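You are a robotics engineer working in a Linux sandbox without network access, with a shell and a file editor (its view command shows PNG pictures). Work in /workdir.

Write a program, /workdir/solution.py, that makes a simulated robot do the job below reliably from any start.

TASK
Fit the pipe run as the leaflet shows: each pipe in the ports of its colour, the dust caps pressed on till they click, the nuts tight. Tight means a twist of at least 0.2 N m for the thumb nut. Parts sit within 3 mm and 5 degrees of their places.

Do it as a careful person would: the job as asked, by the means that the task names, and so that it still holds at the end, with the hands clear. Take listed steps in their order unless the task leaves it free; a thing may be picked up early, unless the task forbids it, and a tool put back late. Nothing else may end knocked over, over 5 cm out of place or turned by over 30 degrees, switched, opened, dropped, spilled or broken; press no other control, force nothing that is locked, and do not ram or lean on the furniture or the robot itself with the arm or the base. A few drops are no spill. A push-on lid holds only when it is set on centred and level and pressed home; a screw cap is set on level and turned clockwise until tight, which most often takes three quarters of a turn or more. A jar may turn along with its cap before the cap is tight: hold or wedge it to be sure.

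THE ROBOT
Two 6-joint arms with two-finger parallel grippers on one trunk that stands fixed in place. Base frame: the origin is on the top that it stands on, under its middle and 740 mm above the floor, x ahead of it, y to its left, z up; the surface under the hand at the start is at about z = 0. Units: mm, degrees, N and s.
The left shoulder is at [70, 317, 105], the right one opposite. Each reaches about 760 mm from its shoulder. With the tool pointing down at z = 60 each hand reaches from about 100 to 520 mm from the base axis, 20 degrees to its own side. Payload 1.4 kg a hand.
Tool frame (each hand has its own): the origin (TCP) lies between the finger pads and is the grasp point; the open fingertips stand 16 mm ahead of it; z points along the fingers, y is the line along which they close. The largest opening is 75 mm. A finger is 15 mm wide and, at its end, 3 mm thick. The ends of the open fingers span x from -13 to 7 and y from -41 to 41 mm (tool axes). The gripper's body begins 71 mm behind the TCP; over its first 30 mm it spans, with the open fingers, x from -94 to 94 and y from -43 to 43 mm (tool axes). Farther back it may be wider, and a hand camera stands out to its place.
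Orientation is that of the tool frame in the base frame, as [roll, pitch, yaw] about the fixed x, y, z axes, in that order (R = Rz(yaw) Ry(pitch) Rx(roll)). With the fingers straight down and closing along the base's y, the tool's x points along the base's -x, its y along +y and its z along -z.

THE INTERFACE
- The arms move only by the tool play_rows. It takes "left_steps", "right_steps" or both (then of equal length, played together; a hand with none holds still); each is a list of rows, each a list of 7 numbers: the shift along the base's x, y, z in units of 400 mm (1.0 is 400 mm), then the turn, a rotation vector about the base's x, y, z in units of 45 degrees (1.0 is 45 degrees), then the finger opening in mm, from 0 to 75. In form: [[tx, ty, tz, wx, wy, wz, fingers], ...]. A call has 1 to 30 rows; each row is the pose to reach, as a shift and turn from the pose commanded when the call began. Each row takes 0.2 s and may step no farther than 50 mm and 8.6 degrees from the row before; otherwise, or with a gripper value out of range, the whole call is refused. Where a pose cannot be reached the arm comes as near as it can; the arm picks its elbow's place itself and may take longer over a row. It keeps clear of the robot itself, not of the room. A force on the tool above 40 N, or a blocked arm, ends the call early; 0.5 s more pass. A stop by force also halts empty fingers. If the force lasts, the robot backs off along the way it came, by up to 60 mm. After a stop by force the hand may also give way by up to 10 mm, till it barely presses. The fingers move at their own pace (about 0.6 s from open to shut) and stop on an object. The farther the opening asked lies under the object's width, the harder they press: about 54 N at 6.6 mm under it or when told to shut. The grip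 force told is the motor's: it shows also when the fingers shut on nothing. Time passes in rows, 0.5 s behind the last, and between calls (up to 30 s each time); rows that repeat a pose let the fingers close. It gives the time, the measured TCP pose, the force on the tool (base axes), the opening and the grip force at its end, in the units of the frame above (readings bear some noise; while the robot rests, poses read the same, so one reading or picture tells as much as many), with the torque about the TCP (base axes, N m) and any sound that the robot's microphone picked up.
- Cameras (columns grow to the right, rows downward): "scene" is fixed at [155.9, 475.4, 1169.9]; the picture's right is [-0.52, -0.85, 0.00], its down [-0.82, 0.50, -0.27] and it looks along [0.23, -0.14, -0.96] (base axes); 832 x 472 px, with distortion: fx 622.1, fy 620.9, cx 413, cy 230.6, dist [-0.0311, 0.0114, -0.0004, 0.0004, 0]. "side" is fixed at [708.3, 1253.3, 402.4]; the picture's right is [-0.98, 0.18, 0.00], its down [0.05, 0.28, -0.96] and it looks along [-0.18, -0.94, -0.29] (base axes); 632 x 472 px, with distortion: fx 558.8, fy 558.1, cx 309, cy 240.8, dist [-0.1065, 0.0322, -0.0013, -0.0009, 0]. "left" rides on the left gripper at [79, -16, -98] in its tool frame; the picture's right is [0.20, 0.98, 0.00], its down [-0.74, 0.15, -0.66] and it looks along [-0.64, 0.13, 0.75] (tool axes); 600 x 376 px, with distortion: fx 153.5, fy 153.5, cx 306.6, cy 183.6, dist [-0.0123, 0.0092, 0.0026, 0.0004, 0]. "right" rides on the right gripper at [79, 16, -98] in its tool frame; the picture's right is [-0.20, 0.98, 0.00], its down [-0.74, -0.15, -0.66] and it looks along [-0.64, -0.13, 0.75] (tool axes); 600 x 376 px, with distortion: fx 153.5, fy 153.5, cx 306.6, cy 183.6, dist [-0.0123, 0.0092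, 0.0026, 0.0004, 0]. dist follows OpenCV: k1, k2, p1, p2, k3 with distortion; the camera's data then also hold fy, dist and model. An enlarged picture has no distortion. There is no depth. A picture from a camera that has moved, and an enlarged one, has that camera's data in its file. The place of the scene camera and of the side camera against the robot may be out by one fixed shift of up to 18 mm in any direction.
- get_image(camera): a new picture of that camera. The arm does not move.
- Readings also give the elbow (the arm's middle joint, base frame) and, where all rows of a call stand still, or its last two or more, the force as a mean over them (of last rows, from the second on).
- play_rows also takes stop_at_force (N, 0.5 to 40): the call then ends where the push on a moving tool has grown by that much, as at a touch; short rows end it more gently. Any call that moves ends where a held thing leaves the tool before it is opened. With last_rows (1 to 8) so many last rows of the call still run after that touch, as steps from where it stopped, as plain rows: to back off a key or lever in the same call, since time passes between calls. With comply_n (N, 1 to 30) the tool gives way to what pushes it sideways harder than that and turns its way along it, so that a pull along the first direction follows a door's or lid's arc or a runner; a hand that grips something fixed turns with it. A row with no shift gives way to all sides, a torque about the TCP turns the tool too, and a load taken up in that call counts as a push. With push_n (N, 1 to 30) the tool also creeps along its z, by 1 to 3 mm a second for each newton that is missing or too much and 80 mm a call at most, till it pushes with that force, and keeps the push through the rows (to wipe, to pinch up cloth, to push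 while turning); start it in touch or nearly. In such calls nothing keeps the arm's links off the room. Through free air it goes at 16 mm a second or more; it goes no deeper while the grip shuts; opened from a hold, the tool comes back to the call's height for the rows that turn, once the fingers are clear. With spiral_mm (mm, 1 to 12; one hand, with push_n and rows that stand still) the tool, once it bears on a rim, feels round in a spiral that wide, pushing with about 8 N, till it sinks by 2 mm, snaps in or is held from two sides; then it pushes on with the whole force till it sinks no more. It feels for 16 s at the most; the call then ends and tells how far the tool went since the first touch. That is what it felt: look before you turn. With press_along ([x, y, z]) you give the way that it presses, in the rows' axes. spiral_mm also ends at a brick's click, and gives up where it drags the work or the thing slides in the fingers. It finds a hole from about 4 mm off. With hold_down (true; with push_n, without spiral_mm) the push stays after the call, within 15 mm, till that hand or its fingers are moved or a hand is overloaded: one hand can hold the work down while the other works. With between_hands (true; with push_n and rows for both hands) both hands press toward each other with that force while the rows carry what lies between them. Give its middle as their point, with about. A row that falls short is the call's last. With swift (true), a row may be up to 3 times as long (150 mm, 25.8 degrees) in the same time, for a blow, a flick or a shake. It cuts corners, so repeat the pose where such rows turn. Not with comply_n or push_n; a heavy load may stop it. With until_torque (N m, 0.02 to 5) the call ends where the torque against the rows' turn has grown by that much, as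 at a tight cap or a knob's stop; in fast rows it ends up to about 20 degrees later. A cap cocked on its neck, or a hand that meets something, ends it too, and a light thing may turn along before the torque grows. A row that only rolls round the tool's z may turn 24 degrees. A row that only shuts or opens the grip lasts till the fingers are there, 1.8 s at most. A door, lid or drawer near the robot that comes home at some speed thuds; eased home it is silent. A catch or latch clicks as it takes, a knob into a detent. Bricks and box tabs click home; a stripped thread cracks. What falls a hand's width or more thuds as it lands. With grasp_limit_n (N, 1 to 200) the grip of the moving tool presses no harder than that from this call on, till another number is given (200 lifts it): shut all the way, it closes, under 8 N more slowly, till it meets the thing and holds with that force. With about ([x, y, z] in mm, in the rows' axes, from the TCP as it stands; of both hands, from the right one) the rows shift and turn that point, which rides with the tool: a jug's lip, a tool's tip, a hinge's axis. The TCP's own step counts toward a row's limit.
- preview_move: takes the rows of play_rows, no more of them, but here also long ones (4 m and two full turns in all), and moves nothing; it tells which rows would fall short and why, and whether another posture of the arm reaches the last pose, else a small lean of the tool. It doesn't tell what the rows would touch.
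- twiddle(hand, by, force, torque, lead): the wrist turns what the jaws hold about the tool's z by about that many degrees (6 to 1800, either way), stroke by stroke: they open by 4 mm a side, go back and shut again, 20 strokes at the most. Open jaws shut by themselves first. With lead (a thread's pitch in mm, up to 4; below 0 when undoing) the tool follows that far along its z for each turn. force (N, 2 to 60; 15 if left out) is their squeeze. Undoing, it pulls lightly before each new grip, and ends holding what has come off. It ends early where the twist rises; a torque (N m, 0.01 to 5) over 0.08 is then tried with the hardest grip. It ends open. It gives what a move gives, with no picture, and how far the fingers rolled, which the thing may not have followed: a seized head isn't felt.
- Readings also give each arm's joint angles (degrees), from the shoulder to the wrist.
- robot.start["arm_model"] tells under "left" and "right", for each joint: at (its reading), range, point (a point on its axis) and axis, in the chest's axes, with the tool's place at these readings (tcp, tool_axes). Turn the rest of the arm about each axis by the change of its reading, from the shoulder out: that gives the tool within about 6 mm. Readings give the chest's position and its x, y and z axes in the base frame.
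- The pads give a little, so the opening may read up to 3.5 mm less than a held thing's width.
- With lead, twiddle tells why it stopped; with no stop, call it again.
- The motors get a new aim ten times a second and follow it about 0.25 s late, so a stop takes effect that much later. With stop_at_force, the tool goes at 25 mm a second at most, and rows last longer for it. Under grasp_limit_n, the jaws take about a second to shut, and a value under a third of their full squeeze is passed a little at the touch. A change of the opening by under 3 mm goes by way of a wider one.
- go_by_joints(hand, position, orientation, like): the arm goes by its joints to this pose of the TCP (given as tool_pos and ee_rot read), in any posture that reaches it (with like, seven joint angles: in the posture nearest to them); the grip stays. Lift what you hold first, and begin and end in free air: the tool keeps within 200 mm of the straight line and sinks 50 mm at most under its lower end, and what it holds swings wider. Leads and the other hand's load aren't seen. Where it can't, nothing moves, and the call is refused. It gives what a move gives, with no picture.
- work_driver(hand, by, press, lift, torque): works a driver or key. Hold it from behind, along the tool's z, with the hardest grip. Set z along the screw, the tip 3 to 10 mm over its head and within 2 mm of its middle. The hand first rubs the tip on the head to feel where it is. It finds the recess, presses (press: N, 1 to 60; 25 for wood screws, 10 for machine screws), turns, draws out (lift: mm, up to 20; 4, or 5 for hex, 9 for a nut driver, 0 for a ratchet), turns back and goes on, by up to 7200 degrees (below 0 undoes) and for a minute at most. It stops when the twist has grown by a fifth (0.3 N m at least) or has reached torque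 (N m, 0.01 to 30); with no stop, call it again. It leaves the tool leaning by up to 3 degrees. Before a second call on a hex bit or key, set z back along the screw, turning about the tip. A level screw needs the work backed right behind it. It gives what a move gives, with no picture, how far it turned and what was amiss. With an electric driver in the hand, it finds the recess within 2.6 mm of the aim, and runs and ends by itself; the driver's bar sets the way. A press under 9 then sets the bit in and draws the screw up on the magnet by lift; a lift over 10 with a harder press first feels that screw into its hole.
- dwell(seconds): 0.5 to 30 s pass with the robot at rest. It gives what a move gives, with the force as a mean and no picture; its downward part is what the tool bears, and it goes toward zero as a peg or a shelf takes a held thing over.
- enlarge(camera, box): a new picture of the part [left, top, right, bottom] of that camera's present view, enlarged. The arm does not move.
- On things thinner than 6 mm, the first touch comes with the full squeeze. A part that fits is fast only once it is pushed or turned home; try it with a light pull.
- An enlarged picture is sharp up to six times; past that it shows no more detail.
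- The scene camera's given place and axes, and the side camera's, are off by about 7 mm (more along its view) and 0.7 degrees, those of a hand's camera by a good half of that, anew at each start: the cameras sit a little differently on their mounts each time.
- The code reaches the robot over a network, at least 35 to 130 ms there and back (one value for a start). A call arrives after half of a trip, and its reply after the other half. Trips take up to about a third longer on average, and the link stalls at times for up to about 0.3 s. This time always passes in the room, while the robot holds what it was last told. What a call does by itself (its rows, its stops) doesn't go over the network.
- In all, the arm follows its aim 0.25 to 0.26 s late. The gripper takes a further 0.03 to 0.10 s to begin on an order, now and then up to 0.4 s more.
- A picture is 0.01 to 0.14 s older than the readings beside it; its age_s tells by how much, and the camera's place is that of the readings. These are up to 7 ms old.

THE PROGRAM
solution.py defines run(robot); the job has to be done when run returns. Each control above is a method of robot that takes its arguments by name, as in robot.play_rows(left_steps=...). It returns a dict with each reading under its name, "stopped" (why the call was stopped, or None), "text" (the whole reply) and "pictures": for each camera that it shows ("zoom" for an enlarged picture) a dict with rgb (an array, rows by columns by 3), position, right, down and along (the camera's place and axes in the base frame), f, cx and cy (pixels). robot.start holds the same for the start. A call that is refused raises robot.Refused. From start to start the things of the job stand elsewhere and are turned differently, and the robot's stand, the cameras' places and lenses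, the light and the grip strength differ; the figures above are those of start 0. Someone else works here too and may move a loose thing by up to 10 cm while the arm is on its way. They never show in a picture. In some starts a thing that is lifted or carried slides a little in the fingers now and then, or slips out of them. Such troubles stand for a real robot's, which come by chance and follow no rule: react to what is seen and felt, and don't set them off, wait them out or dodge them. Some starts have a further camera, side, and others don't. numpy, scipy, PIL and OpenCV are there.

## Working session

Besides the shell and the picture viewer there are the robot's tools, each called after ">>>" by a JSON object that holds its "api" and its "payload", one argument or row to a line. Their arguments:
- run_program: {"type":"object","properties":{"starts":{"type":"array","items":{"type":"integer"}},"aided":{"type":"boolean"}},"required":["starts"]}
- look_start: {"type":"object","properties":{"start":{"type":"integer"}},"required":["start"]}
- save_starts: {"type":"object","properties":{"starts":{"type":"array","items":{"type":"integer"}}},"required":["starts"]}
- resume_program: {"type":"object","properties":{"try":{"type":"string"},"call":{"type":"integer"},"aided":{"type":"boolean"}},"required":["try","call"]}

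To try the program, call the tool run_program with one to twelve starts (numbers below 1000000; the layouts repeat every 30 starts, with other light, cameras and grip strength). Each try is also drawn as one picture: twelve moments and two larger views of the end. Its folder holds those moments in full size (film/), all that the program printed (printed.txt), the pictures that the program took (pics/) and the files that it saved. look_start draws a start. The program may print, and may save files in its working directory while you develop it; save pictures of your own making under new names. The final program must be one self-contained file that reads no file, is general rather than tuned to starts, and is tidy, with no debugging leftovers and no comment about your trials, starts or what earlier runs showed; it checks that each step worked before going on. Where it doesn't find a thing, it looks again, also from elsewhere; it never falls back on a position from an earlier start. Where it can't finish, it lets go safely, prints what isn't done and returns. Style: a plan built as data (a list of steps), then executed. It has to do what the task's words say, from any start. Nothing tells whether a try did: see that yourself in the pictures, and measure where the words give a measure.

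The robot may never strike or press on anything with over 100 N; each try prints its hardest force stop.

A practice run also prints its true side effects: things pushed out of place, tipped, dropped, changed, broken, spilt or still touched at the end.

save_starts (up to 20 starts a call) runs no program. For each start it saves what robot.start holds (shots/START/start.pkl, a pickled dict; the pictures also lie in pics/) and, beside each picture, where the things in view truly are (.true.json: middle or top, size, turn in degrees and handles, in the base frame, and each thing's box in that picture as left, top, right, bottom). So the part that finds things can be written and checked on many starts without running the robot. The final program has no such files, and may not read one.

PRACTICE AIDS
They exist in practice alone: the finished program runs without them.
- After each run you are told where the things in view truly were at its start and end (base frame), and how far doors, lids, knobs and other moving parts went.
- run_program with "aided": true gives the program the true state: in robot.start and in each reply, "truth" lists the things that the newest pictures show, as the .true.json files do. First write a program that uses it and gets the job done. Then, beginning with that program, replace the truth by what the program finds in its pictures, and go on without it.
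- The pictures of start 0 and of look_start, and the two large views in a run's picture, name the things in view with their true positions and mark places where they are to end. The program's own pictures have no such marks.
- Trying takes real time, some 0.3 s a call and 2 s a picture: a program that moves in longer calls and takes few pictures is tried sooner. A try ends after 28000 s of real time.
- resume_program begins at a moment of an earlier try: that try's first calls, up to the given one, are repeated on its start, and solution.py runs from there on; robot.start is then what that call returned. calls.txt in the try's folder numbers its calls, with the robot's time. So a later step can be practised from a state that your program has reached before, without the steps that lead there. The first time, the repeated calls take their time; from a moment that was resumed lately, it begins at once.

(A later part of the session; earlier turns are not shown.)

```bash
cd /workdir && cat src/g_see.py src/h_plan.py
```

```text
# ---------------------------------------------------------------- looking

SCAN_POSTURES = np.array([(-25, 85, 85, 45, -100), (-25, 85, 85, -45, 100)], float)
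QUARTERS = [(0, 0, 300, 188), (300, 0, 600, 188), (0, 188, 300, 376), (300, 188, 600, 376)]
FINGER_WINDOW = (210, 120, 410, 246)


def resting_spread(kind, shift, yaw):
    """How a thing that stands on the bench may lie about its upright pose. A pipe may stand on the tray or astride the plate."""
    if kind.stand:
        return spread_of(shift, shift, 8, 2.5, 4, yaw)
    return spread_of(shift, shift, 0.3, 0.1, 0.1, 0.01 if kind.round else yaw)


class Lookout:
    """Moves the arms about and looks at things with the hand cameras."""

    def __init__(self, robot, kinds):
        self.arms = [Arm(robot, hand) for hand in SIDE]
        self.scene = Scene(self.arms)
        self.fixture, self.tray, self.leaflet = (Thing(kind, np.eye(4)) for kind in (FIXTURE, TRAY, LEAFLET))
        self.parts = [Thing(kind, np.eye(4)) for kind in kinds]

    def held_by(self, arm):
        return next((thing for thing in self.scene.things if thing.parent is arm), None)

    def travel(self, arm, q):
        """Takes the arm to these readings by a free way, once the other arm is at rest."""
        for other in self.arms:
            if other is not arm and np.abs(other.q - other.rest).max() > 3:
                self.travel(other, other.rest)
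        held = self.held_by(arm)
        load = None if held is None else place_balls(held.pose, held.kind.balls)
        space = Space(self.scene, arm, arm.width, load=load)
        out, into = space.gate(arm.q), space.gate(q)
        way = space.route(out, into)
        if out is not arm.q:
            arm.follow([out], SLOW)
        arm.follow(way)
        if into is not q:
            arm.follow([q], SLOW)

    def share_of(self, arm, picture, points, colour, but=None):
        """How far the picture shows this colour at those of the points that nothing hides, and how many of them these are."""
        camera = arm.camera()
        uv, rays = picture.pixels(place(inv(camera), points)), points - camera[:3, 3]
        depth = cast(self.scene.in_view(arm, but), camera[:3, 3], unit(rays))[0]
        seen = picture.inside(uv) & (depth > np.linalg.norm(rays, axis=1) - 3)
        like = likeness(sample(picture.rgb, uv[None])[0] * arm.gain, colour)
        return (like * seen).sum() / max(1, seen.sum()), seen.mean()

    def shows(self, arm, picture, thing, T):
        """Whether the thing's colour fills its outline at this pose, and ends there."""
        kind = thing.kind
        if kind.colour is None:
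            return True
        within, around = (self.share_of(arm, picture, kind.lifted(T, p), kind.colour, thing) for p in (kind.inner, kind.outer))
        dbg("shows", kind.name, within, around)  #dbg
        return within[1] > 0.3 and within[0] - around[0] > 0.3

    def snap(self, arm, thing, points=None):
        """A close picture of the thing, or of these points, wide enough for what is uncertain."""
        self.scene.drift(arm)
        H = self.scene.sensitivity(arm, thing)
        slack = 2 + 2 * np.sqrt(np.trace((H @ self.scene.cover @ H.T)[:3, :3]) / 3)
        return arm.picture(arm.window(thing.kind.around(thing.where(), slack) if points is None else points))

    def correct(self, arm, thing, pictures, least=0.4, sure=0.0):
        """Corrects what is known by how the pictures show the thing, and tells whether they do.

        The edges' support must reach least. Where it is less than sure, the colour must be right too."""
        fit = self.scene.measure(arm, thing, pictures)
        seen = fit.support >= least and fit.count >= 8 and (fit.support >= sure or self.shows(arm, pictures[0], thing, fit.pose))
        dbg_fit("correct", self, arm, thing, pictures, fit, seen)  #dbg
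        if seen:
            self.scene.accept(arm, thing, fit)
        return seen

    def check_camera(self, arm):
        """Finds how the camera sits on its mount, from the fingers' outline."""
        for opening in (OPEN, 20.0):
            arm.set_grip(opening)
            fingers = Thing(Kind("fingers", gripper_solids(arm.width)), np.eye(4), arm)
            if not self.correct(arm, fingers, [arm.picture(FINGER_WINDOW)], 0.3):
                raise Trouble(f"the {arm.hand} camera does not show the fingers")

    def wide_view(self, arm, windows):
        self.scene.drift(arm)
        pictures = [arm.picture(window) for window in windows]
        gains = [gain for gain in (picture.white_gain() for picture in pictures) if gain is not None]
        if gains:
            arm.gain = np.median(gains, 0)
        return pictures

    def sightings(self, arm, pictures, kind, count):
        """Poses at which a thing of this kind seems to stand, leaving out what is known to be something else."""
        beneath = (FIXTURE, TRAY, ROOM) if kind.stand else (ROOM,)
        known = [(t.kind.solids, t.where()) for t in self.scene.things if t.kind not in beneath and (t.kind is not kind or t.parent)]
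        masks = [p.uncovered(arm.camera(), known + self.scene.robot_solids(arm)) for p in pictures]
        return match_pattern(pictures, masks, arm.camera(), arm.gain, kind, count)

    def identify(self, arm, thing, T):
        """Looks closely at a pose where the thing seems to stand, and notes it there if it does."""
        kind = thing.kind
        picture = arm.picture(arm.window(kind.around(T, 14)))
        others = [(t.kind.solids, t.where()) for t in self.scene.things if t.kind is not ROOM] + self.scene.robot_solids(arm)
        spread = resting_spread(kind, 4, 2.5) + spread_of(0, 0, 1, 0.3, 0.3, 0) * (60 if kind is FIXTURE else 6)
        if kind is FIXTURE:
            fits = [fit_body([picture], arm.camera(), kind.solids, T @ half, spread, others) for half in kind.turns]
            colours = [self.port_colours(arm, picture, fit.pose) for fit in fits]
            fit, seen = fits[np.argmax(colours)], max(colours) > 0.1 + 2 * min(colours)
        else:
            fit = fit_body([picture], arm.camera(), kind.solids, T, spread, others)
            seen = self.shows(arm, picture, thing, fit.pose)
        seen = seen and fit.support > 0.4 and fit.count > 10
        dbg_fit("identify", self, arm, thing, [picture], fit, seen, T)  #dbg
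        if seen:
            upright = flat_pose(*fit.pose[:2, 3], kind.stand, yaw_of(fit.pose))
            self.scene.put(thing, upright, None, resting_spread(kind, 40, 10))
            self.scene.accept(arm, thing, self.scene.measure(arm, thing, [picture], start=fit.pose))
        return seen

    def port_colours(self, arm, picture, T):
        """How well the rings around the ports have their colours with the plate at this pose."""
        shares = []
        for colour, (x, y) in PORTS.items():
            points = np.vstack([np.c_[ring(9.4) + (end * x, y), np.full(12, PORT_TOP + 0.3)] for end in (-1, 1)])
            shares.append(self.share_of(arm, picture, place(T, points), RGB[colour])[0])
        dbg("ports", np.array(shares))  #dbg
        return np.mean(shares)

    def find_fixture(self):
        """Looks all round with the arms drawn in, since the walls are not known until the base plate is."""
        starts = [arm.q[0] for arm in self.arms]
        for swing in (0, -45, 45, -90, 90):
            for arm, start in zip(self.arms, starts):
                for posture in SCAN_POSTURES:
                    arm.follow([np.r_[np.clip(start + swing * SIDE[arm.hand], -120, 120), posture]])
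                    arm.rest = arm.q
                    pictures = self.wide_view(arm, [(0, 0, 600, 376)])
                    if any(self.identify(arm, self.fixture, T) for T in self.sightings(arm, pictures, FIXTURE, 2)):
                        return
        raise Trouble("the base plate was not found")

    def get_bearings(self):
        for arm in self.arms:
            arm.anchor()
            arm.follow([np.r_[arm.q[0], HOME[1:]]])
            arm.rest = arm.q
            self.check_camera(arm)
        self.find_fixture()
        leaning = carry_over(inv(pose(R=LEAFLET_PLACE[:3, :3])))
        self.scene.put(Thing(ROOM, np.eye(4)), np.eye(4), self.fixture, np.zeros((6, 6)))
        self.scene.put(self.tray, TRAY_PLACE, self.fixture, spread_of(5, 5, 0.3, 0.1, 0.1, 1))
        self.scene.put(self.leaflet, LEAFLET_PLACE, self.fixture, leaning @ spread_of(28, 16, 1, 0.7, 0.1, 4) @ leaning.T)
        for arm in self.arms:
            space = Space(self.scene, arm, OPEN)
            rests = [np.r_[outward * SIDE[arm.hand], HOME[1:]] for outward in (90, 60, 120, 30, 0)]
            rest = max(rests, key=space.gap)
            arm.follow(space.route(arm.q, rest))
            arm.rest = rest

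    def viewpoints(self, points):
        """Free scanning postures of both arms, each with how well it shows each of the points and in which quarter."""
        tall = [(t.kind.solids, t.where()) for t in (self.leaflet,)]
        found = []
        for arm in self.arms:
            space = Space(self.scene, arm, arm.width)
            for q in (np.r_[base, posture] for base in range(-100, 101, 25) for posture in SCAN_POSTURES):
                if space.gap(q) > 20:
                    camera = arm.camera(q)
                    uv, rays = arm.lens.pixels(place(inv(camera), points)), points - camera[:3, 3]
                    free = arm.lens.uncovered(camera, tall + self.scene.robot_solids(arm, q))
                    free = sample(cv2.erode(free, np.ones((13, 13)), borderValue=0), uv[None])[0]
                    quality = free * np.clip((-unit(rays)[:, 2] - 0.55) / 0.3, 0, 1)
                    found.append((arm, q, quality, (uv[:, 0] > 300) + 2 * (uv[:, 1] > 188)))
        return found

    def on_bench(self, T):
        x, y, _ = place(inv(self.fixture.where()), T[:3, 3])
        return np.abs(BENCH_AREA - (x, y)).sum(1).min() < 30

    def spot(self, arm, pictures):
        """Finds those of the missing parts that these pictures show."""
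        for kind in dict.fromkeys(part.kind for part in sorted(self.missing(), key=lambda part: -part.kind.high[0])):
            alike = [part for part in self.parts if part.kind is kind]
            poses = [T for T in self.sightings(arm, pictures, kind, len(alike) + 2) if self.on_bench(T)]
            known = [part.where()[:2, 3] for part in alike if part in self.scene.things]
            pairs = sorted((np.linalg.norm(T[:2, 3] - at), i, j) for i, T in enumerate(poses) for j, at in enumerate(known))
            matched = {}
            for distance, i, j in pairs:
                if distance < 40 and i not in matched and j not in matched.values():
                    matched[i] = j
            for i, T in enumerate(poses):
                wanted = [part for part in alike if part not in self.scene.things]
                if wanted and i not in matched:
                    self.identify(arm, wanted[0], T)

    def missing(self):
        return [part for part in self.parts if part not in self.scene.things]

    def forget(self, part):
        part.pose, part.parent = part.where(), None
        if part in self.scene.things:
            self.scene.drop(part)

    def survey(self, near=None, views=16, doubtful=()):
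        """Looks over the bench from one viewpoint after another, first around near, until no part is missing or doubtful."""
        points = place(self.fixture.where(), np.c_[BENCH_AREA, np.full(len(BENCH_AREA), 10.0)])
        centre, reach = (self.fixture.where()[:2, 3], 500) if near is None else (near[:2], 90)
        need = 0.002 + np.exp(-0.5 * (np.linalg.norm(points[:, :2] - centre, axis=1) / reach) ** 2)
        options = self.viewpoints(points)
        for _ in range(min(views, len(options))):
            if not self.missing() and not doubtful:
                break
            gains = [need @ quality / (250 + np.abs(q - arm.q).max()) for arm, q, quality, _ in options]
            arm, q, quality, quarter = options.pop(int(np.argmax(gains)))
            self.travel(arm, q)
            for part in doubtful:
                self.forget(part)
            doubtful = ()
            self.check_furniture(arm)
            worth = np.bincount(quarter, need * quality, 4)
            self.spot(arm, self.wide_view(arm, [window for window, w in zip(QUARTERS, worth) if w >= 0.06 * worth.max()]))
            need *= 1 - 0.85 * quality

    def check_furniture(self, arm):
        """Takes a bearing on the base plate, and on the tray and the leaflet the first time that they show well."""
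        free = arm.lens.uncovered(arm.camera(), self.scene.robot_solids(arm))
        for thing in (self.fixture, self.tray, self.leaflet):
            uv = arm.lens.pixels(place(inv(arm.camera()), thing.kind.around(thing.where(), 0)))
            if not thing.fitted and sample(free, uv[None]).mean() > 0.6:
                thing.fitted = self.correct(arm, thing, [self.snap(arm, thing)]) and thing is not self.fixture


# ---------------------------------------------------------------- choosing how to take a thing and where to put it

SIDE_ROOM, LET_GO = 7.0, 4.5
LOOK_FROM, LOOK_CLOSE, LIFT, HOVER = 50.0, 20.0, 28.0, 18.0
LONGEST_STROKE, STROKE_STEP = 195.0, 7.5


class Holds:
    """Every way in which one arm could hold a thing at one pose: a cost for each turn of the thing and each grip.

    The hand must be able to go up by rise, to draw back by back and to turn the thing by rolls.
    Whether there is room for that is checked only on demand."""

    def __init__(self, space, kind, grips, T, rise=LIFT, back=LOOK_FROM, usable=True, rolls=()):
        self.space, self.poses = space, T @ kind.turns
        self.tools = self.poses[:, None] @ grips
        stages = [self.tools, backed(self.tools, back / 2), backed(self.tools, back), raised(self.tools, rise / 2),
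                  raised(self.tools, rise)] + [self.poses[:, None] @ flat_pose(0, 0, 0, roll) @ grips for roll in rolls]
        self.joints = space.arm.joints(np.array(stages))
        room = joint_room(self.joints).min(0)
        steady = np.abs(self.joints - self.joints[0]).max((0, -1)) < 90
        reach = np.linalg.norm(self.tools[..., :2, 3] - arm_foot(space.arm.hand)[:2], axis=-1)
        cost = np.maximum(0, 12 - room) / 4 + (reach / 400) ** 2 + np.abs(self.joints[0, ..., 5]) / 200
        self.cost = np.where((room > 1.5) & steady & usable, cost, np.inf)
        self.checked = np.zeros(self.cost.shape, bool)

    def check(self, grip):
        """Adds the cost of a tight fit to the best turn for this grip, and tells whether that had been done before."""
        at = self.cost[:, grip].argmin(), grip
        if self.checked[at]:
            return True
        self.checked[at], least = True, np.inf
        for q in self.joints[(slice(None),) + at]:
            gaps = self.space.gaps(q) * (1, 1, 3)
            least = min(least, gaps.min())
            if (gaps + BULK_ALLOWANCE).min() < 0.5:
                least = -np.inf
                break
        self.cost[at] += 0.7 * max(0.0, 7 - least) + 2 * max(0.0, -least)
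        return False


class Carry:
    """One arm takes a thing from where it lies and brings it to a pose."""

    def __init__(self, thing, start, end, limit=np.inf):
        self.thing, self.arm, self.cost, kind = thing, start.space.arm, np.inf, thing.kind
        while True:
            total = kind.grip_costs + start.cost.min(0) + end.cost.min(0)
            best = total.argmin()
            if total[best] >= limit:
                return
            if start.check(best) and end.check(best):
                self.cost, self.grip = total[best], kind.grips[best]
                self.turn, self.goal = kind.turns[start.cost[:, best].argmin()], end.poses[end.cost[:, best].argmin()]
                return


def free_spots(space, fixture, kind, count):
    """Some upright poses on the bench with room all round."""
    chance, found = np.random.default_rng(count), []
    points = place(fixture.where(), np.c_[BENCH_AREA, np.zeros(len(BENCH_AREA))])
    reach = np.min([np.linalg.norm(points - arm_foot(hand), axis=1) for hand in SIDE], 0)
    points = points[(reach > 170) & (reach < 470) & (BENCH_AREA[:, 1] > -270)]
    for x, y, _ in points[chance.integers(len(points), size=8 * count)]:
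        T = flat_pose(x, y, kind.stand, chance.uniform(0, 180))
        if len(found) < count and space.obstacles.gap(place_balls(T, kind.balls)) > 18:
            found.append(T)
    return found


def spot_for_held(scene, fixture, thing):
    """The best pose on the bench at which the arm can set the thing down, held as it is."""
    space, best, least = Space(scene, thing.parent, thing.kind.width + 2 * SIDE_ROOM, thing), None, np.inf
    for T in free_spots(space, fixture, thing.kind, 120):
        holds = Holds(space, thing.kind, inv(thing.pose)[None], T)
        way = np.linalg.norm(T[:3, 3] - thing.where()[:3, 3]) / 200
        while holds.cost.min() + way < least:
            if holds.check(0):
                best, least = holds.poses[holds.cost.argmin()], holds.cost.min() + way
    if best is None:
        raise Trouble(f"no room to set the {thing.kind.name} down")
    return best


class Planner:
    """Finds the best way to bring one thing to its seat: straight there, or by way of a free spot on the bench."""

    def __init__(self, scene, fixture, thing, seat):
        self.fixture, self.thing, self.kind = fixture, thing, thing.kind
        self.open = [Space(scene, arm, thing.kind.width + 2 * SIDE_ROOM, thing) for arm in scene.arms]
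        narrow = [Space(scene, arm, thing.kind.width + 2 * LET_GO, thing) for arm in scene.arms]
        self.starts = self.holds_at(thing.where())
        self.ends = [Holds(space, self.kind, self.kind.grips, fixture.where() @ seat.pose, seat.rise + HOVER, LIFT,
                           self.kind.square, seat.rolls) for space in narrow]
        self.direct = self.cheapest(self.starts, self.ends)

    def holds_at(self, T):
        return [Holds(space, self.kind, self.kind.grips, T) for space in self.open]

    def cheapest(self, starts, ends, limit=np.inf):
        return min((Carry(self.thing, start, end, limit) for start, end in zip(starts, ends)), key=lambda carry: carry.cost)

    def relay(self):
        """The first of two carries by way of a free spot, or None where that is no better than going straight."""
        first, limit = None, self.direct.cost - 7
        for count in (60, 240):
            if limit < 4 or (count > 60 and np.isfinite(limit)):
                break
            for T in free_spots(self.open[0], self.fixture, self.kind, count):
                between = self.holds_at(T)
                onward = self.cheapest(between, self.ends, limit - 1)
                there = self.cheapest(self.starts, between, limit - onward.cost) if onward.cost < limit else onward
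                if there.cost + onward.cost < limit:
                    first, limit = there, there.cost + onward.cost
        return first


def best_carry(scene, fixture, things, seat):
    """The carry to do now with one of these things, and whether it ends at the seat."""
    for planner in sorted((Planner(scene, fixture, thing, seat) for thing in things), key=lambda p: p.direct.cost):
        relay = planner.relay()
        dbg("plan", planner.kind.name, "direct", planner.direct.arm.hand, planner.direct.cost, "relay", relay and (relay.arm.hand, relay.cost))  #dbg
        if relay or np.isfinite(planner.direct.cost):
            return relay or planner.direct, relay is None
    raise Trouble(f"no way found to bring the {things[0].kind.name} to its place")


def best_stroke(space, kind, centre):
    """The tool's poses along the longest clockwise stroke, leaning little, that turns a nut at this pose."""
    circle, best, most = centre @ np.array([flat_pose(0, 0, 0, -yaw) for yaw in np.arange(0, 360, STROKE_STEP)]), None, 0.0
    for grip_pose, cost in sorted(zip(kind.grips, kind.grip_costs), key=lambda each: each[1]):
        if most >= LONGEST_STROKE / (1 + cost / 3):
            break
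        joints = space.arm.joints(circle @ grip_pose)
        free = np.array([joint_room(q) > 5 and space.gaps(q).min() > 3 for q in joints])
        onward = free & np.roll(free, -1) & (np.abs(np.roll(joints, -1, 0) - joints).max(1) < 20)
        behind = space.arm.joints(backed(circle @ grip_pose, LIFT))
        for first in np.nonzero(joint_room(behind) > 2)[0]:
            steps = min(np.argmin(np.r_[np.roll(onward, -first), False]), int(LONGEST_STROKE / STROKE_STEP))
            if steps * STROKE_STEP / (1 + cost / 3) > most and space.gaps(behind[first]).min() > 3:
                best, most = np.roll(circle, -first, 0)[:steps + 1] @ grip_pose, steps * STROKE_STEP / (1 + cost / 3)
    if best is None:
        raise Trouble("no room to turn the thumb nut")
    return best


class Seat:
    """Where a part ends up on the base plate, from how far above that it is guided, and what turns it needs room for."""

    def __init__(self, part, x, y, z, yaw, top, rolls=()):
        self.kind, self.pose, self.rolls = KINDS[part], flat_pose(x, y, z, yaw), rolls
        self.rise = top - place(self.pose, self.kind.tips)[0, 2]


BLOCK_SEAT = {"black": PEDESTAL_TOP, "brown": PEDESTAL_TOP + 18, "cream": PEDESTAL_TOP + 42}
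NUT_SEAT = BLOCK_SEAT["cream"] + BLOCK_HEIGHT["cream"]
CORNERS = [(-1, 1), (1, 1), (-1, -1), (1, -1)]


def cap_seats():
    return [Seat("cap", sx * NIPPLE[0], sy * NIPPLE[1], PORT_TOP, 0, NIPPLE_TOP) for sx, sy in CORNERS]


def block_seats(colour):
    return [Seat(colour, x, 0, BLOCK_SEAT[colour], 90, STUD_TOP) for x in (-STUD[0], STUD[0])]


def pipe_seats(*colours):
    return [Seat(c, 0, PORTS[c][1], PORT_FLOOR + pipe_height(c), 0, PORT_TOP) for c in colours]


def nut_seats():
    return [Seat("nut", sx * STUD[0], sy * STUD[1], NUT_SEAT, 0, STUD_TOP, (-30, -60)) for sx, sy in CORNERS]
```

```bash
cd /workdir && cat src/a_geom.py src/c_models.py
```

```text
from functools import lru_cache

import cv2
import numpy as np
from scipy import ndimage
from scipy.sparse.csgraph import dijkstra
from scipy.spatial import ConvexHull
from scipy.spatial.transform import Rotation

UP = np.array([0.0, 0.0, 1.0])


# ---------------------------------------------------------------- geometry

def unit(v):
    v = np.asarray(v, float)
    return v / np.maximum(np.linalg.norm(v, axis=-1, keepdims=True), 1e-9)


def turn(vector):
    """Rotation matrix of a rotation vector in degrees."""
    return cv2.Rodrigues(np.radians(np.asarray(vector, float)))[0]


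def turn_of(R):
    """Rotation vector of a rotation matrix, in degrees."""
    return Rotation.from_matrix(R).as_rotvec(degrees=True)


def pose(p=(0, 0, 0), R=None):
    T = np.eye(4)
    T[:3, 3] = p
    if R is not None:
        T[:3, :3] = R
    return T


def flat_pose(x, y, z, yaw):
    return pose((x, y, z), turn((0, 0, yaw)))


def inv(T):
    return pose(-T[:3, :3].T @ T[:3, 3], T[:3, :3].T)


def place(T, points):
    return np.asarray(points, float) @ T[:3, :3].T + T[:3, 3]


def nudge(d):
    """The pose of a small shift (mm) and turn (degrees)."""
    return pose(d[:3], turn(d[3:6]))


def nudge_of(T):
    return np.r_[T[:3, 3], turn_of(T[:3, :3])]


def shifted(T, by):
    """The pose moved in the frame that it is given in."""
    return pose(by) @ T


def backed(T, by):
    """The tool's pose, or each of a stack of them, drawn back along its fingers."""
    return T @ pose((0, 0, -by))


def raised(T, by):
    return shifted(T, by * UP)


def yaw_of(T):
    return np.degrees(np.arctan2(T[1, 0], T[0, 0]))


def tilt_of(T):
    return np.degrees(np.arccos(np.clip(T[2, 2], -1, 1)))


def wrap(angle, period=360.0):
    return (angle + period / 2) % period - period / 2


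# ---------------------------------------------------------------- the arms' kinematics

SIDE = {"left": 1.0, "right": -1.0}
UPPER_ARM, FOREARM, FOREARM_BEND, WRIST_LINK = 264.0, 252.24, 13.76, 74.0
SHOULDER_OUT, SHOULDER_UP = 20.0, 105.0
TCP_FROM_WRIST = np.array([44.0, 0.0, 166.3])
TOOL_DOWN = np.diag([-1.0, 1.0, -1.0])
JOINT_LOW = np.array([-148.0, -88.0, 2.0, -88.0, -88.0, -118.0])
JOINT_HIGH = np.array([148.0, 118.0, 175.0, 88.0, 88.0, 118.0])


def arm_foot(hand):
    return np.array([60.0, 300.0 * SIDE[hand], 0.0])


def joints_of(hand, reading):
    """Six joint angles with the same sense for both arms."""
    a, s = reading, -SIDE[hand]
    return np.array([s * a[0], a[1], a[3], a[4], s * (90.0 - a[5]), -s * a[6]])


def chain(hand, q):
    """The tool's pose, and each joint's place and axis."""
    R = turn((0, 0, q[0]))
    side = R[:, 1]
    shoulder = arm_foot(hand) + R @ (SHOULDER_OUT, 0.0, SHOULDER_UP)
    elbow = shoulder + R @ turn((0, q[1], 0)) @ (0.0, 0.0, UPPER_ARM)
    knuckle = elbow + R @ turn((0, q[1] + q[2] - FOREARM_BEND, 0)) @ (0.0, 0.0, FOREARM)
    R = R @ turn((0, q[1] + q[2] + q[3] - 180.0, 0))
    wrist = knuckle - WRIST_LINK * R[:, 2]
    swing = R[:, 0]
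    R = R @ turn((q[4], 0, 0))
    roll = R[:, 2]
    R = R @ turn((0, 0, q[5])) @ TOOL_DOWN
    places = np.array([arm_foot(hand), shoulder, elbow, knuckle, wrist, wrist])
    return pose(wrist + R @ TCP_FROM_WRIST, R), places, np.array([UP, side, side, side, swing, roll])


def forward(hand, q):
    return chain(hand, q)[0]


def inverse(hand, T):
    """Joint angles for one tool pose or a stack of them, elbow up; not a number where the arm is too short."""
    R = T[..., :3, :3] @ TOOL_DOWN
    w = T[..., :3, 3] - T[..., :3, :3] @ TCP_FROM_WRIST - arm_foot(hand)
    base = np.arctan2(w[..., 1], w[..., 0])
    c, s = np.cos(base)[..., None], np.sin(base)[..., None]
    ahead, side = c * R[..., 0, :] + s * R[..., 1, :], c * R[..., 1, :] - s * R[..., 0, :]
    swing, roll = np.arcsin(np.clip(-side[..., 2], -1, 1)), np.arctan2(side[..., 0], side[..., 1])
    pitch = np.arctan2(ahead[..., 2], R[..., 2, 2])
    out = np.hypot(w[..., 0], w[..., 1]) + WRIST_LINK * np.sin(pitch) - SHOULDER_OUT
    up = w[..., 2] + WRIST_LINK * np.cos(pitch) - SHOULDER_UP
    cosine = (out ** 2 + up ** 2 - UPPER_ARM ** 2 - FOREARM ** 2) / (2 * UPPER_ARM * FOREARM)
    bend = np.arccos(np.where(np.abs(cosine) > 1, np.nan, cosine))
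    lean = np.arctan2(out, up) - np.arctan2(FOREARM * np.sin(bend), UPPER_ARM + FOREARM * cosine)
    elbow = bend + np.radians(FOREARM_BEND)
    return np.degrees(np.stack([base, lean, elbow, pitch + np.pi - lean - elbow, swing, roll], -1))


def joint_room(q):
    """Degrees left to the nearest limit, a straight elbow or a wrist swung right over; -99 where out of reach."""
    return np.nan_to_num(np.minimum(q - JOINT_LOW - (0, 0, 20, 0, 10, 0), JOINT_HIGH - q - (0, 0, 0, 0, 10, 0)).min(-1), nan=-99)


def weight_torques(q):
    """About what the arm's own weight loads each joint with, in N m."""
    lean, forearm = np.radians(q[..., 1]), np.radians(q[..., 1] + q[..., 2] - FOREARM_BEND)
    pitch, swing = np.radians(q[..., 1] + q[..., 2] + q[..., 3] - 180), np.radians(q[..., 4])
    wrist = -(1.0 + 0.6 * np.cos(swing)) * np.sin(pitch)
    elbow = wrist + 5.1 * np.sin(forearm)
    return np.stack([0 * lean, elbow + 7.9 * np.sin(lean), elbow, wrist, -0.6 * np.sin(swing) * np.cos(pitch), 0 * lean], -1)


def jacobian(hand, q):
    """Shift (mm) and turn (degrees) of the tool, in base axes, for one degree of each joint."""
    T, places, axes = chain(hand, q)
    return np.vstack([np.radians(np.cross(axes, T[:3, 3] - places)).T, axes.T])


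# ---------------------------------------------------------------- what the things look like

RGB = {"red": (190, 68, 62), "yellow": (216, 180, 54), "blue": (62, 87, 156), "green": (60, 132, 76),
       "purple": (123, 74, 146), "grey": (122, 120, 119), "plate": (136, 149, 84), "dark": (50, 50, 50),
       "black": (62, 59, 58), "brown": (134, 88, 58), "cream": (218, 208, 182), "cap": (190, 56, 52),
       "nut": (190, 185, 180), "brass": (130, 92, 40), "finger": (55, 53, 50), "tray": (203, 197, 186),
       "paper": (225, 218, 200), "steel": (130, 130, 130)}

PLATE_TOP, PORT_TOP, PORT_FLOOR, NIPPLE_TOP, PEDESTAL_TOP, STUD_TOP = 13.0, 34.0, 19.0, 46.3, 40.0, 107.5
PORTS = {"red": (105.0, -30.0), "yellow": (105.0, 0.0), "blue": (105.0, 30.0),
         "green": (148.0, -15.0), "purple": (148.0, 15.0)}
NIPPLE, STUD = (148.0, 61.0), (45.0, 56.0)
BLOCK_HEIGHT = {"black": 18.0, "brown": 24.0, "cream": 16.0}
LOWER_GROOVES, UPPER_GROOVES = (-30.0, 0.0, 30.0), (-15.0, 15.0)
GROOVES = {"black": ((), LOWER_GROOVES), "brown": (LOWER_GROOVES, UPPER_GROOVES), "cream": (UPPER_GROOVES, ())}
PIPE_RADIUS, BEND = 6.0, 18.0


def base_solids():
    solids = [box((-180, 180), (-95, 95), (0, PLATE_TOP), RGB["plate"], lambda p: 0.5 * (p[:, 2] > PLATE_TOP - 0.1))]
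    for end in (-1, 1):
        solids.append(box((end * 88, end * 168), (-78, 78), (PLATE_TOP, PORT_TOP), RGB["grey"],
                          lambda p: 1.0 * (p[:, 2] > PLATE_TOP + 0.1)))
        solids.append(box((end * 34, end * 56), (-68, 68), (PLATE_TOP, PEDESTAL_TOP), RGB["plate"],
                          lambda p: 0.5 * (p[:, 2] > PLATE_TOP + 0.1)))
        for colour, (x, y) in PORTS.items():
            solids.append(post(end * x, y, PORT_TOP, PORT_TOP + 0.3, 12.0, RGB[colour], 2.0, rims=(1,)))
            solids.append(post(end * x, y, PORT_TOP, PORT_TOP + 0.35, 6.8, RGB["dark"], 1.0, rims=(1,)))
        for side in (-1, 1):
            solids.append(post(end * NIPPLE[0], side * NIPPLE[1], PORT_TOP, NIPPLE_TOP, 6.0, RGB["brass"],
                               lambda p: 0.7 * (p[:, 2] < NIPPLE_TOP - 3), (0,)))
            solids.append(post(end * STUD[0], side * STUD[1], PEDESTAL_TOP, STUD_TOP, 4.0, None, 0.5, ()))
    return solids


def block_solids(colour):
    """The long side runs along x, with the origin in the middle of the underside."""
    height = BLOCK_HEIGHT[colour]

    def trust(p):
        grooved = np.zeros(len(p), bool)
        for level, grooves in zip((0.0, height), GROOVES[colour]):
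            for x in grooves:
                grooved |= (np.abs(p[:, 0] - x) < 7) & (np.abs(p[:, 2] - level) < 0.1)
        return np.where(grooved, 0.0, np.where(p[:, 2] < 0.1, 0.6, 1.0))
    holes = [post(x, 0, height - 1, height + 0.05, 4.6, 0.45 * np.array(RGB[colour]), 1.5, (1,)) for x in (-STUD[1], STUD[1])]
    return [box((-68, 68), (-11, 11), (0, height), RGB[colour], trust)] + holes


def pipe_height(colour):
    return 39.0 if PORTS[colour][0] < 120 else 63.0


def pipe_bands(colour):
    half = PORTS[colour][0]
    return np.array([(-half + 20, -half + 44), (-26, 26), (half - 44, half - 20)])


def pipe_solids(colour):
    """The bar runs along x, with the origin in the middle of its axis and the legs below."""
    half, height = PORTS[colour][0], pipe_height(colour)
    marks = np.r_[BEND - half, pipe_bands(colour).ravel(), half - BEND]
    solids = []
    for k in range(7):
        band = k % 2 == 1
        solids.append(Rod((marks[k], 0, 0), (marks[k + 1], 0, 0), PIPE_RADIUS - 0.1,
                          RGB[colour] if band else None, 1.5 if band else 0.8, (0, 1) if band else ()))
    for end in (-1, 1):
        arc = [(end * (half - BEND + BEND * np.sin(a)), 0, BEND * (np.cos(a) - 1)) for a in np.linspace(0, np.pi / 2, 5)]
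        solids += [Rod(a, b, PIPE_RADIUS, None, 0.8, ()) for a, b in zip(arc, arc[1:])]
        solids.append(post(end * half, 0, -height, -BEND, PIPE_RADIUS, None, 1.2, (0,)))
    return solids


def cap_solids():
    return [post(0, 0, 0, 17.5, 8.82, RGB["cap"], 1.0, rough=0.3, shade=0.0)]


def nut_solids():
    """The lobed wheel counts as a rough cylinder. The collar under it never shows from above."""
    return [post(0, 0, 5, 20, 13.0, RGB["steel"], lambda p: np.where(p[:, 2] > 19.9, 1.0, 0.45), rough=0.9, shade=0.1),
            post(0, 0, 19, 20.05, 4.35, RGB["dark"], 2.0, (1,), rough=0.4), post(0, 0, 0, 5, 9.0)]


# Cuts through a finger: tool z, x of its back edge, and y of its inner and outer face beyond half the opening.
FINGER = np.array([(16.0, -4.4, 0.0, 2.75), (14.0, -6.4, 0.0, 3.1), (-11.2, -29.6, 0.7, 7.45),
                   (-46.0, -57.4, 3.1, 22.0), (-58.0, -94.0, 3.5, 28.0)])
FINGER_FRONT = 7.0


@lru_cache(64)
def gripper_solids(opening):
    """The fingers and the gripper's body in the tool's frame."""
    solids = [box((-94, 12), (-55, 55), (-90, -58), RGB["finger"]), post(-44, 0, -170, -90, 34, RGB["finger"])]
    for side in (-1, 1):
        for cuts in (FINGER[:3], FINGER[2:4], FINGER[3:]):
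            corners = [(x, side * (y + opening / 2), z) for z, back, *faces in cuts for x in (back, FINGER_FRONT) for y in faces]
            solids.append(Hull(corners, RGB["finger"], lambda p: 1.0 * (p[:, 2] > 0) + 0.5 * (p[:, 2] > -10) + 0.3 * (p[:, 2] > -35)))
    return solids


def gripper_balls(hand, opening):
    """Balls (x, y, z, radius) on the fingers, the gripper's body and its camera, in the tool's frame."""
    balls = []
    for z in np.r_[16:-12:-4, -12:-59:-7.5]:
        back, inner, outer = (np.interp(-z, -FINGER[:, 0], FINGER[:, k]) for k in (1, 2, 3))
        cut = [(x, outer) for x in np.linspace(back, FINGER_FRONT, 2 + int((FINGER_FRONT - back) / 7))]
        cut += [(back, inner), (FINGER_FRONT, inner)]
        balls += [(x, side * (y + opening / 2), z, 0.5 + max(0.0, -z) / 25) for x, y in cut for side in (-1, 1)]
    wide = max(50.0, opening / 2 + 24)
    balls += [(x, y, -68, 10) for x in np.linspace(-88, 6, 9) for y in np.linspace(-wide, wide, 9)]
    balls += [(-44, 0, z, 52) for z in (-112, -140)] + [(x, -16 * SIDE[hand], -116, 12) for x in (15, 35, 55)]
    return np.array(balls + [(86, -17 * SIDE[hand], -106, 26)], float)


def camera_mount(hand):
    s = SIDE[hand]
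    axes = np.array([[0.203 * s, -0.7385, -0.6431], [0.9792, 0.153 * s, 0.1332 * s], [0.0, -0.6567, 0.7541]])
    return pose((78.7, -16.3 * s, -98.4), Rotation.from_matrix(axes).as_matrix())


def lattice(xs, ys):
    return np.array([(x, y) for x in xs for y in ys], float)


def ring(radius, count=12):
    angles = np.linspace(0, 2 * np.pi, count, endpoint=False)
    return radius * np.c_[np.cos(angles), np.sin(angles)]


def grip(x, z, lean=0.0, roll=0.0, pad=9.0):
    """The tool's pose with this point of a part between its pads, leaning about the closing line and the part's x."""
    return pose((x, 0, z), turn((roll, 0, 0)) @ turn((0, lean, 0)) @ TOOL_DOWN) @ pose((0, 0, -pad))


class Kind:
    """A sort of thing: its solids, the pattern by which it is spotted from above, and how it may be held.

    The pattern is seen at the height sight: the colour shows at the points inner and not at the points outer.
    stand is the height of its origin when it stands upright. tips are the points that lead the way into its seat."""

    def __init__(self, name, solids, colour=None, inner=(), outer=(), sight=0.0, grain=2.5,
                 stand=0.0, width=0.0, tips=(), grips=(), balls=()):
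        self.name, self.solids, self.colour = name, solids, colour
        self.inner, self.outer, self.sight, self.grain = inner, outer, sight, grain
        self.stand, self.width, self.tips, self.balls = stand, width, np.array(tips, float), np.array(balls, float)
        self.round = len(tips) == 1
        ends = np.array([place(T, [-half, half]) for T, half, _ in (solid.bounds() for solid in solids)]).reshape(-1, 3)
        self.low, self.high = ends.min(0), ends.max(0)
        self.turns = np.array([flat_pose(0, 0, 0, a) for a in range(0, 360, 10 if self.round else 180)])
        self.grips, self.grip_costs = np.array([g for g, _ in grips]), np.array([cost for _, cost in grips])
        self.square = np.array([stand > 0 or abs(g[2, 1]) < 0.01 for g in self.grips])

    def around(self, T, slack):
        """Points all over the box that holds a thing of this kind at this pose, with this much room to spare."""
        xs, ys, zs = (np.linspace(a - slack, b + slack, n) for a, b, n in zip(self.low, self.high, (9, 5, 2)))
        return place(T, [(x, y, z) for x in xs for y in ys for z in zs])

    def lifted(self, T, pattern):
        """Where the points of a pattern lie on a thing at this pose."""
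        return place(T, np.c_[pattern, np.full(len(pattern), self.sight - self.stand)])


def low_grips(tips_up, places, leans, roll=0.0):
    """Grips, each with a cost, on a part that lies on the bench, with the fingertips this far above its underside."""
    grips = []
    for lean in leans:
        corners = place(grip(0, 0, lean), [(FINGER_FRONT, 0, 16), (FINGER[0, 1], 0, 16)])
        grips += [(pose((0, 0, tips_up)) @ pose(R=turn((roll, 0, 0))) @ grip(x, -corners[:, 2].min(), lean),
                   abs(lean) / 8 + abs(x) / 20 + abs(roll) / 3) for x in places]
    return grips


def cap_kind():
    return Kind("dust cap", cap_solids(), RGB["cap"], np.vstack([ring(2, 4), ring(5, 6)]), ring(24), 10.0, width=18.0,
                tips=[(0, 0, 0)], grips=low_grips(4.5, [0], range(-32, 41, 4)), balls=[(0, 0, 9, 12)])


def nut_kind():
    return Kind("thumb nut", nut_solids(), RGB["nut"], ring(9), ring(29), 17.0, width=26.0,
                tips=[(0, 0, 0)], grips=low_grips(5.0, [0], range(-32, 41, 4)), balls=[(0, 0, 12, 15)])


def block_kind(colour):
    height, along = BLOCK_HEIGHT[colour], np.linspace(-60, 60, 13)
    outer = np.vstack([lattice(along, (-27, 27)), lattice((-84, 84), (-6, -3, 0, 3, 6))])
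    balls = [(x, y, z, 3) for x in np.linspace(-65, 65, 12) for y in (-8, 8) for z in (3, height - 3)]
    grips = low_grips(10.0 if height > 20 else 4.5, (0, -16, 16, -32, 32), range(-32, 41, 4))
    for roll in (-24, -16, -8, -1, 1, 8, 16, 24):
        grips += low_grips(max(height - 14, 4 + abs(roll) / 4), (0, -28, 28, -56, 56), range(-32, 41, 8), roll)
    return Kind(colour + " block", block_solids(colour), RGB[colour], lattice(along, (-5, 5)), outer, 0.6 * height,
                width=22.0, tips=[(-STUD[1], 0, 0), (STUD[1], 0, 0)], grips=grips, balls=balls)


def pipe_kind(colour):
    half, height = PORTS[colour][0], pipe_height(colour)
    bands = np.concatenate([np.linspace(a + 4, b - 4, 6) for a, b in pipe_bands(colour)])
    outer = np.vstack([lattice(bands, (-16, 16)), lattice((-42, -36, 36, 42), (-1, 0, 1))])
    balls = [(x, 0, 0, 7) for x in np.linspace(-half + 8, half - 8, 25)]
    balls += [(x, 0, z, 7) for x in (-half, half) for z in np.linspace(7 - height, -10, 6)]
    places = (-21, -8, -66, 8, -82) if half < 120 else (-78, -92, -21, -108, -124)
    grips = [(grip(x, 0, lean, roll, 7.0), k + abs(lean) / 10 + abs(roll) / 12) for k, x in enumerate(places)
             for lean in range(-32, 41, 8) for roll in range(-80, 81, 8)]
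    return Kind(colour + " pipe", pipe_solids(colour), RGB[colour], lattice(bands, (0,)), outer, height + 3, stand=height,
                width=2 * PIPE_RADIUS, tips=[(-half, 0, -height), (half, 0, -height)], grips=grips, balls=balls)


KINDS = {"cap": cap_kind(), "nut": nut_kind(), **{c: block_kind(c) for c in BLOCK_HEIGHT}, **{c: pipe_kind(c) for c in PORTS}}
FIXTURE = Kind("base plate", base_solids(), RGB["plate"],
               np.vstack([lattice((-70, -20, 0, 20, 70), (-75, -40, 0, 40, 75)), lattice((-165, -130, 130, 165), (-87, 87))]),
               np.vstack([lattice((-135, 135), (-45, 0, 45)), lattice((-140, -50, 50, 140), (-122, 122)), lattice((-205, 205), (-50, 50))]),
               PLATE_TOP + 4, 5.0)

# The workplace as it is laid out around the base plate, whose y points to the leaflet and the wall behind it.
TRAY = Kind("tray", [box((-92.5, 92.5), (-162, 162), (0, 16), RGB["tray"], lambda p: 1.0 * (p[:, 2] > 0.1))])
LEAFLET = Kind("leaflet", [box((-210, 210), (0, 3), (0, 297), RGB["paper"], 1.0), box((-205, 205), (4, 120), (40, 285))])
ROOM = Kind("room", [box((-1500, 1500), (392, 500), (0, 1200)), box((-1500, 1500), (365, 400), (380, 1200)),
                     box((740, 1400), (-110, 400), (0, 70)), box((870, 1400), (175, 400), (0, 280)),
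                     box((-1400, -700), (-200, 400), (0, 110))])
TRAY_PLACE, LEAFLET_PLACE = pose((-315, 35, 0)), pose((0, 182, 5), turn((-30.5, 0, 0)))
BENCH_AREA = lattice(np.arange(-580, 721, 20), np.arange(-320, 371, 20))
```

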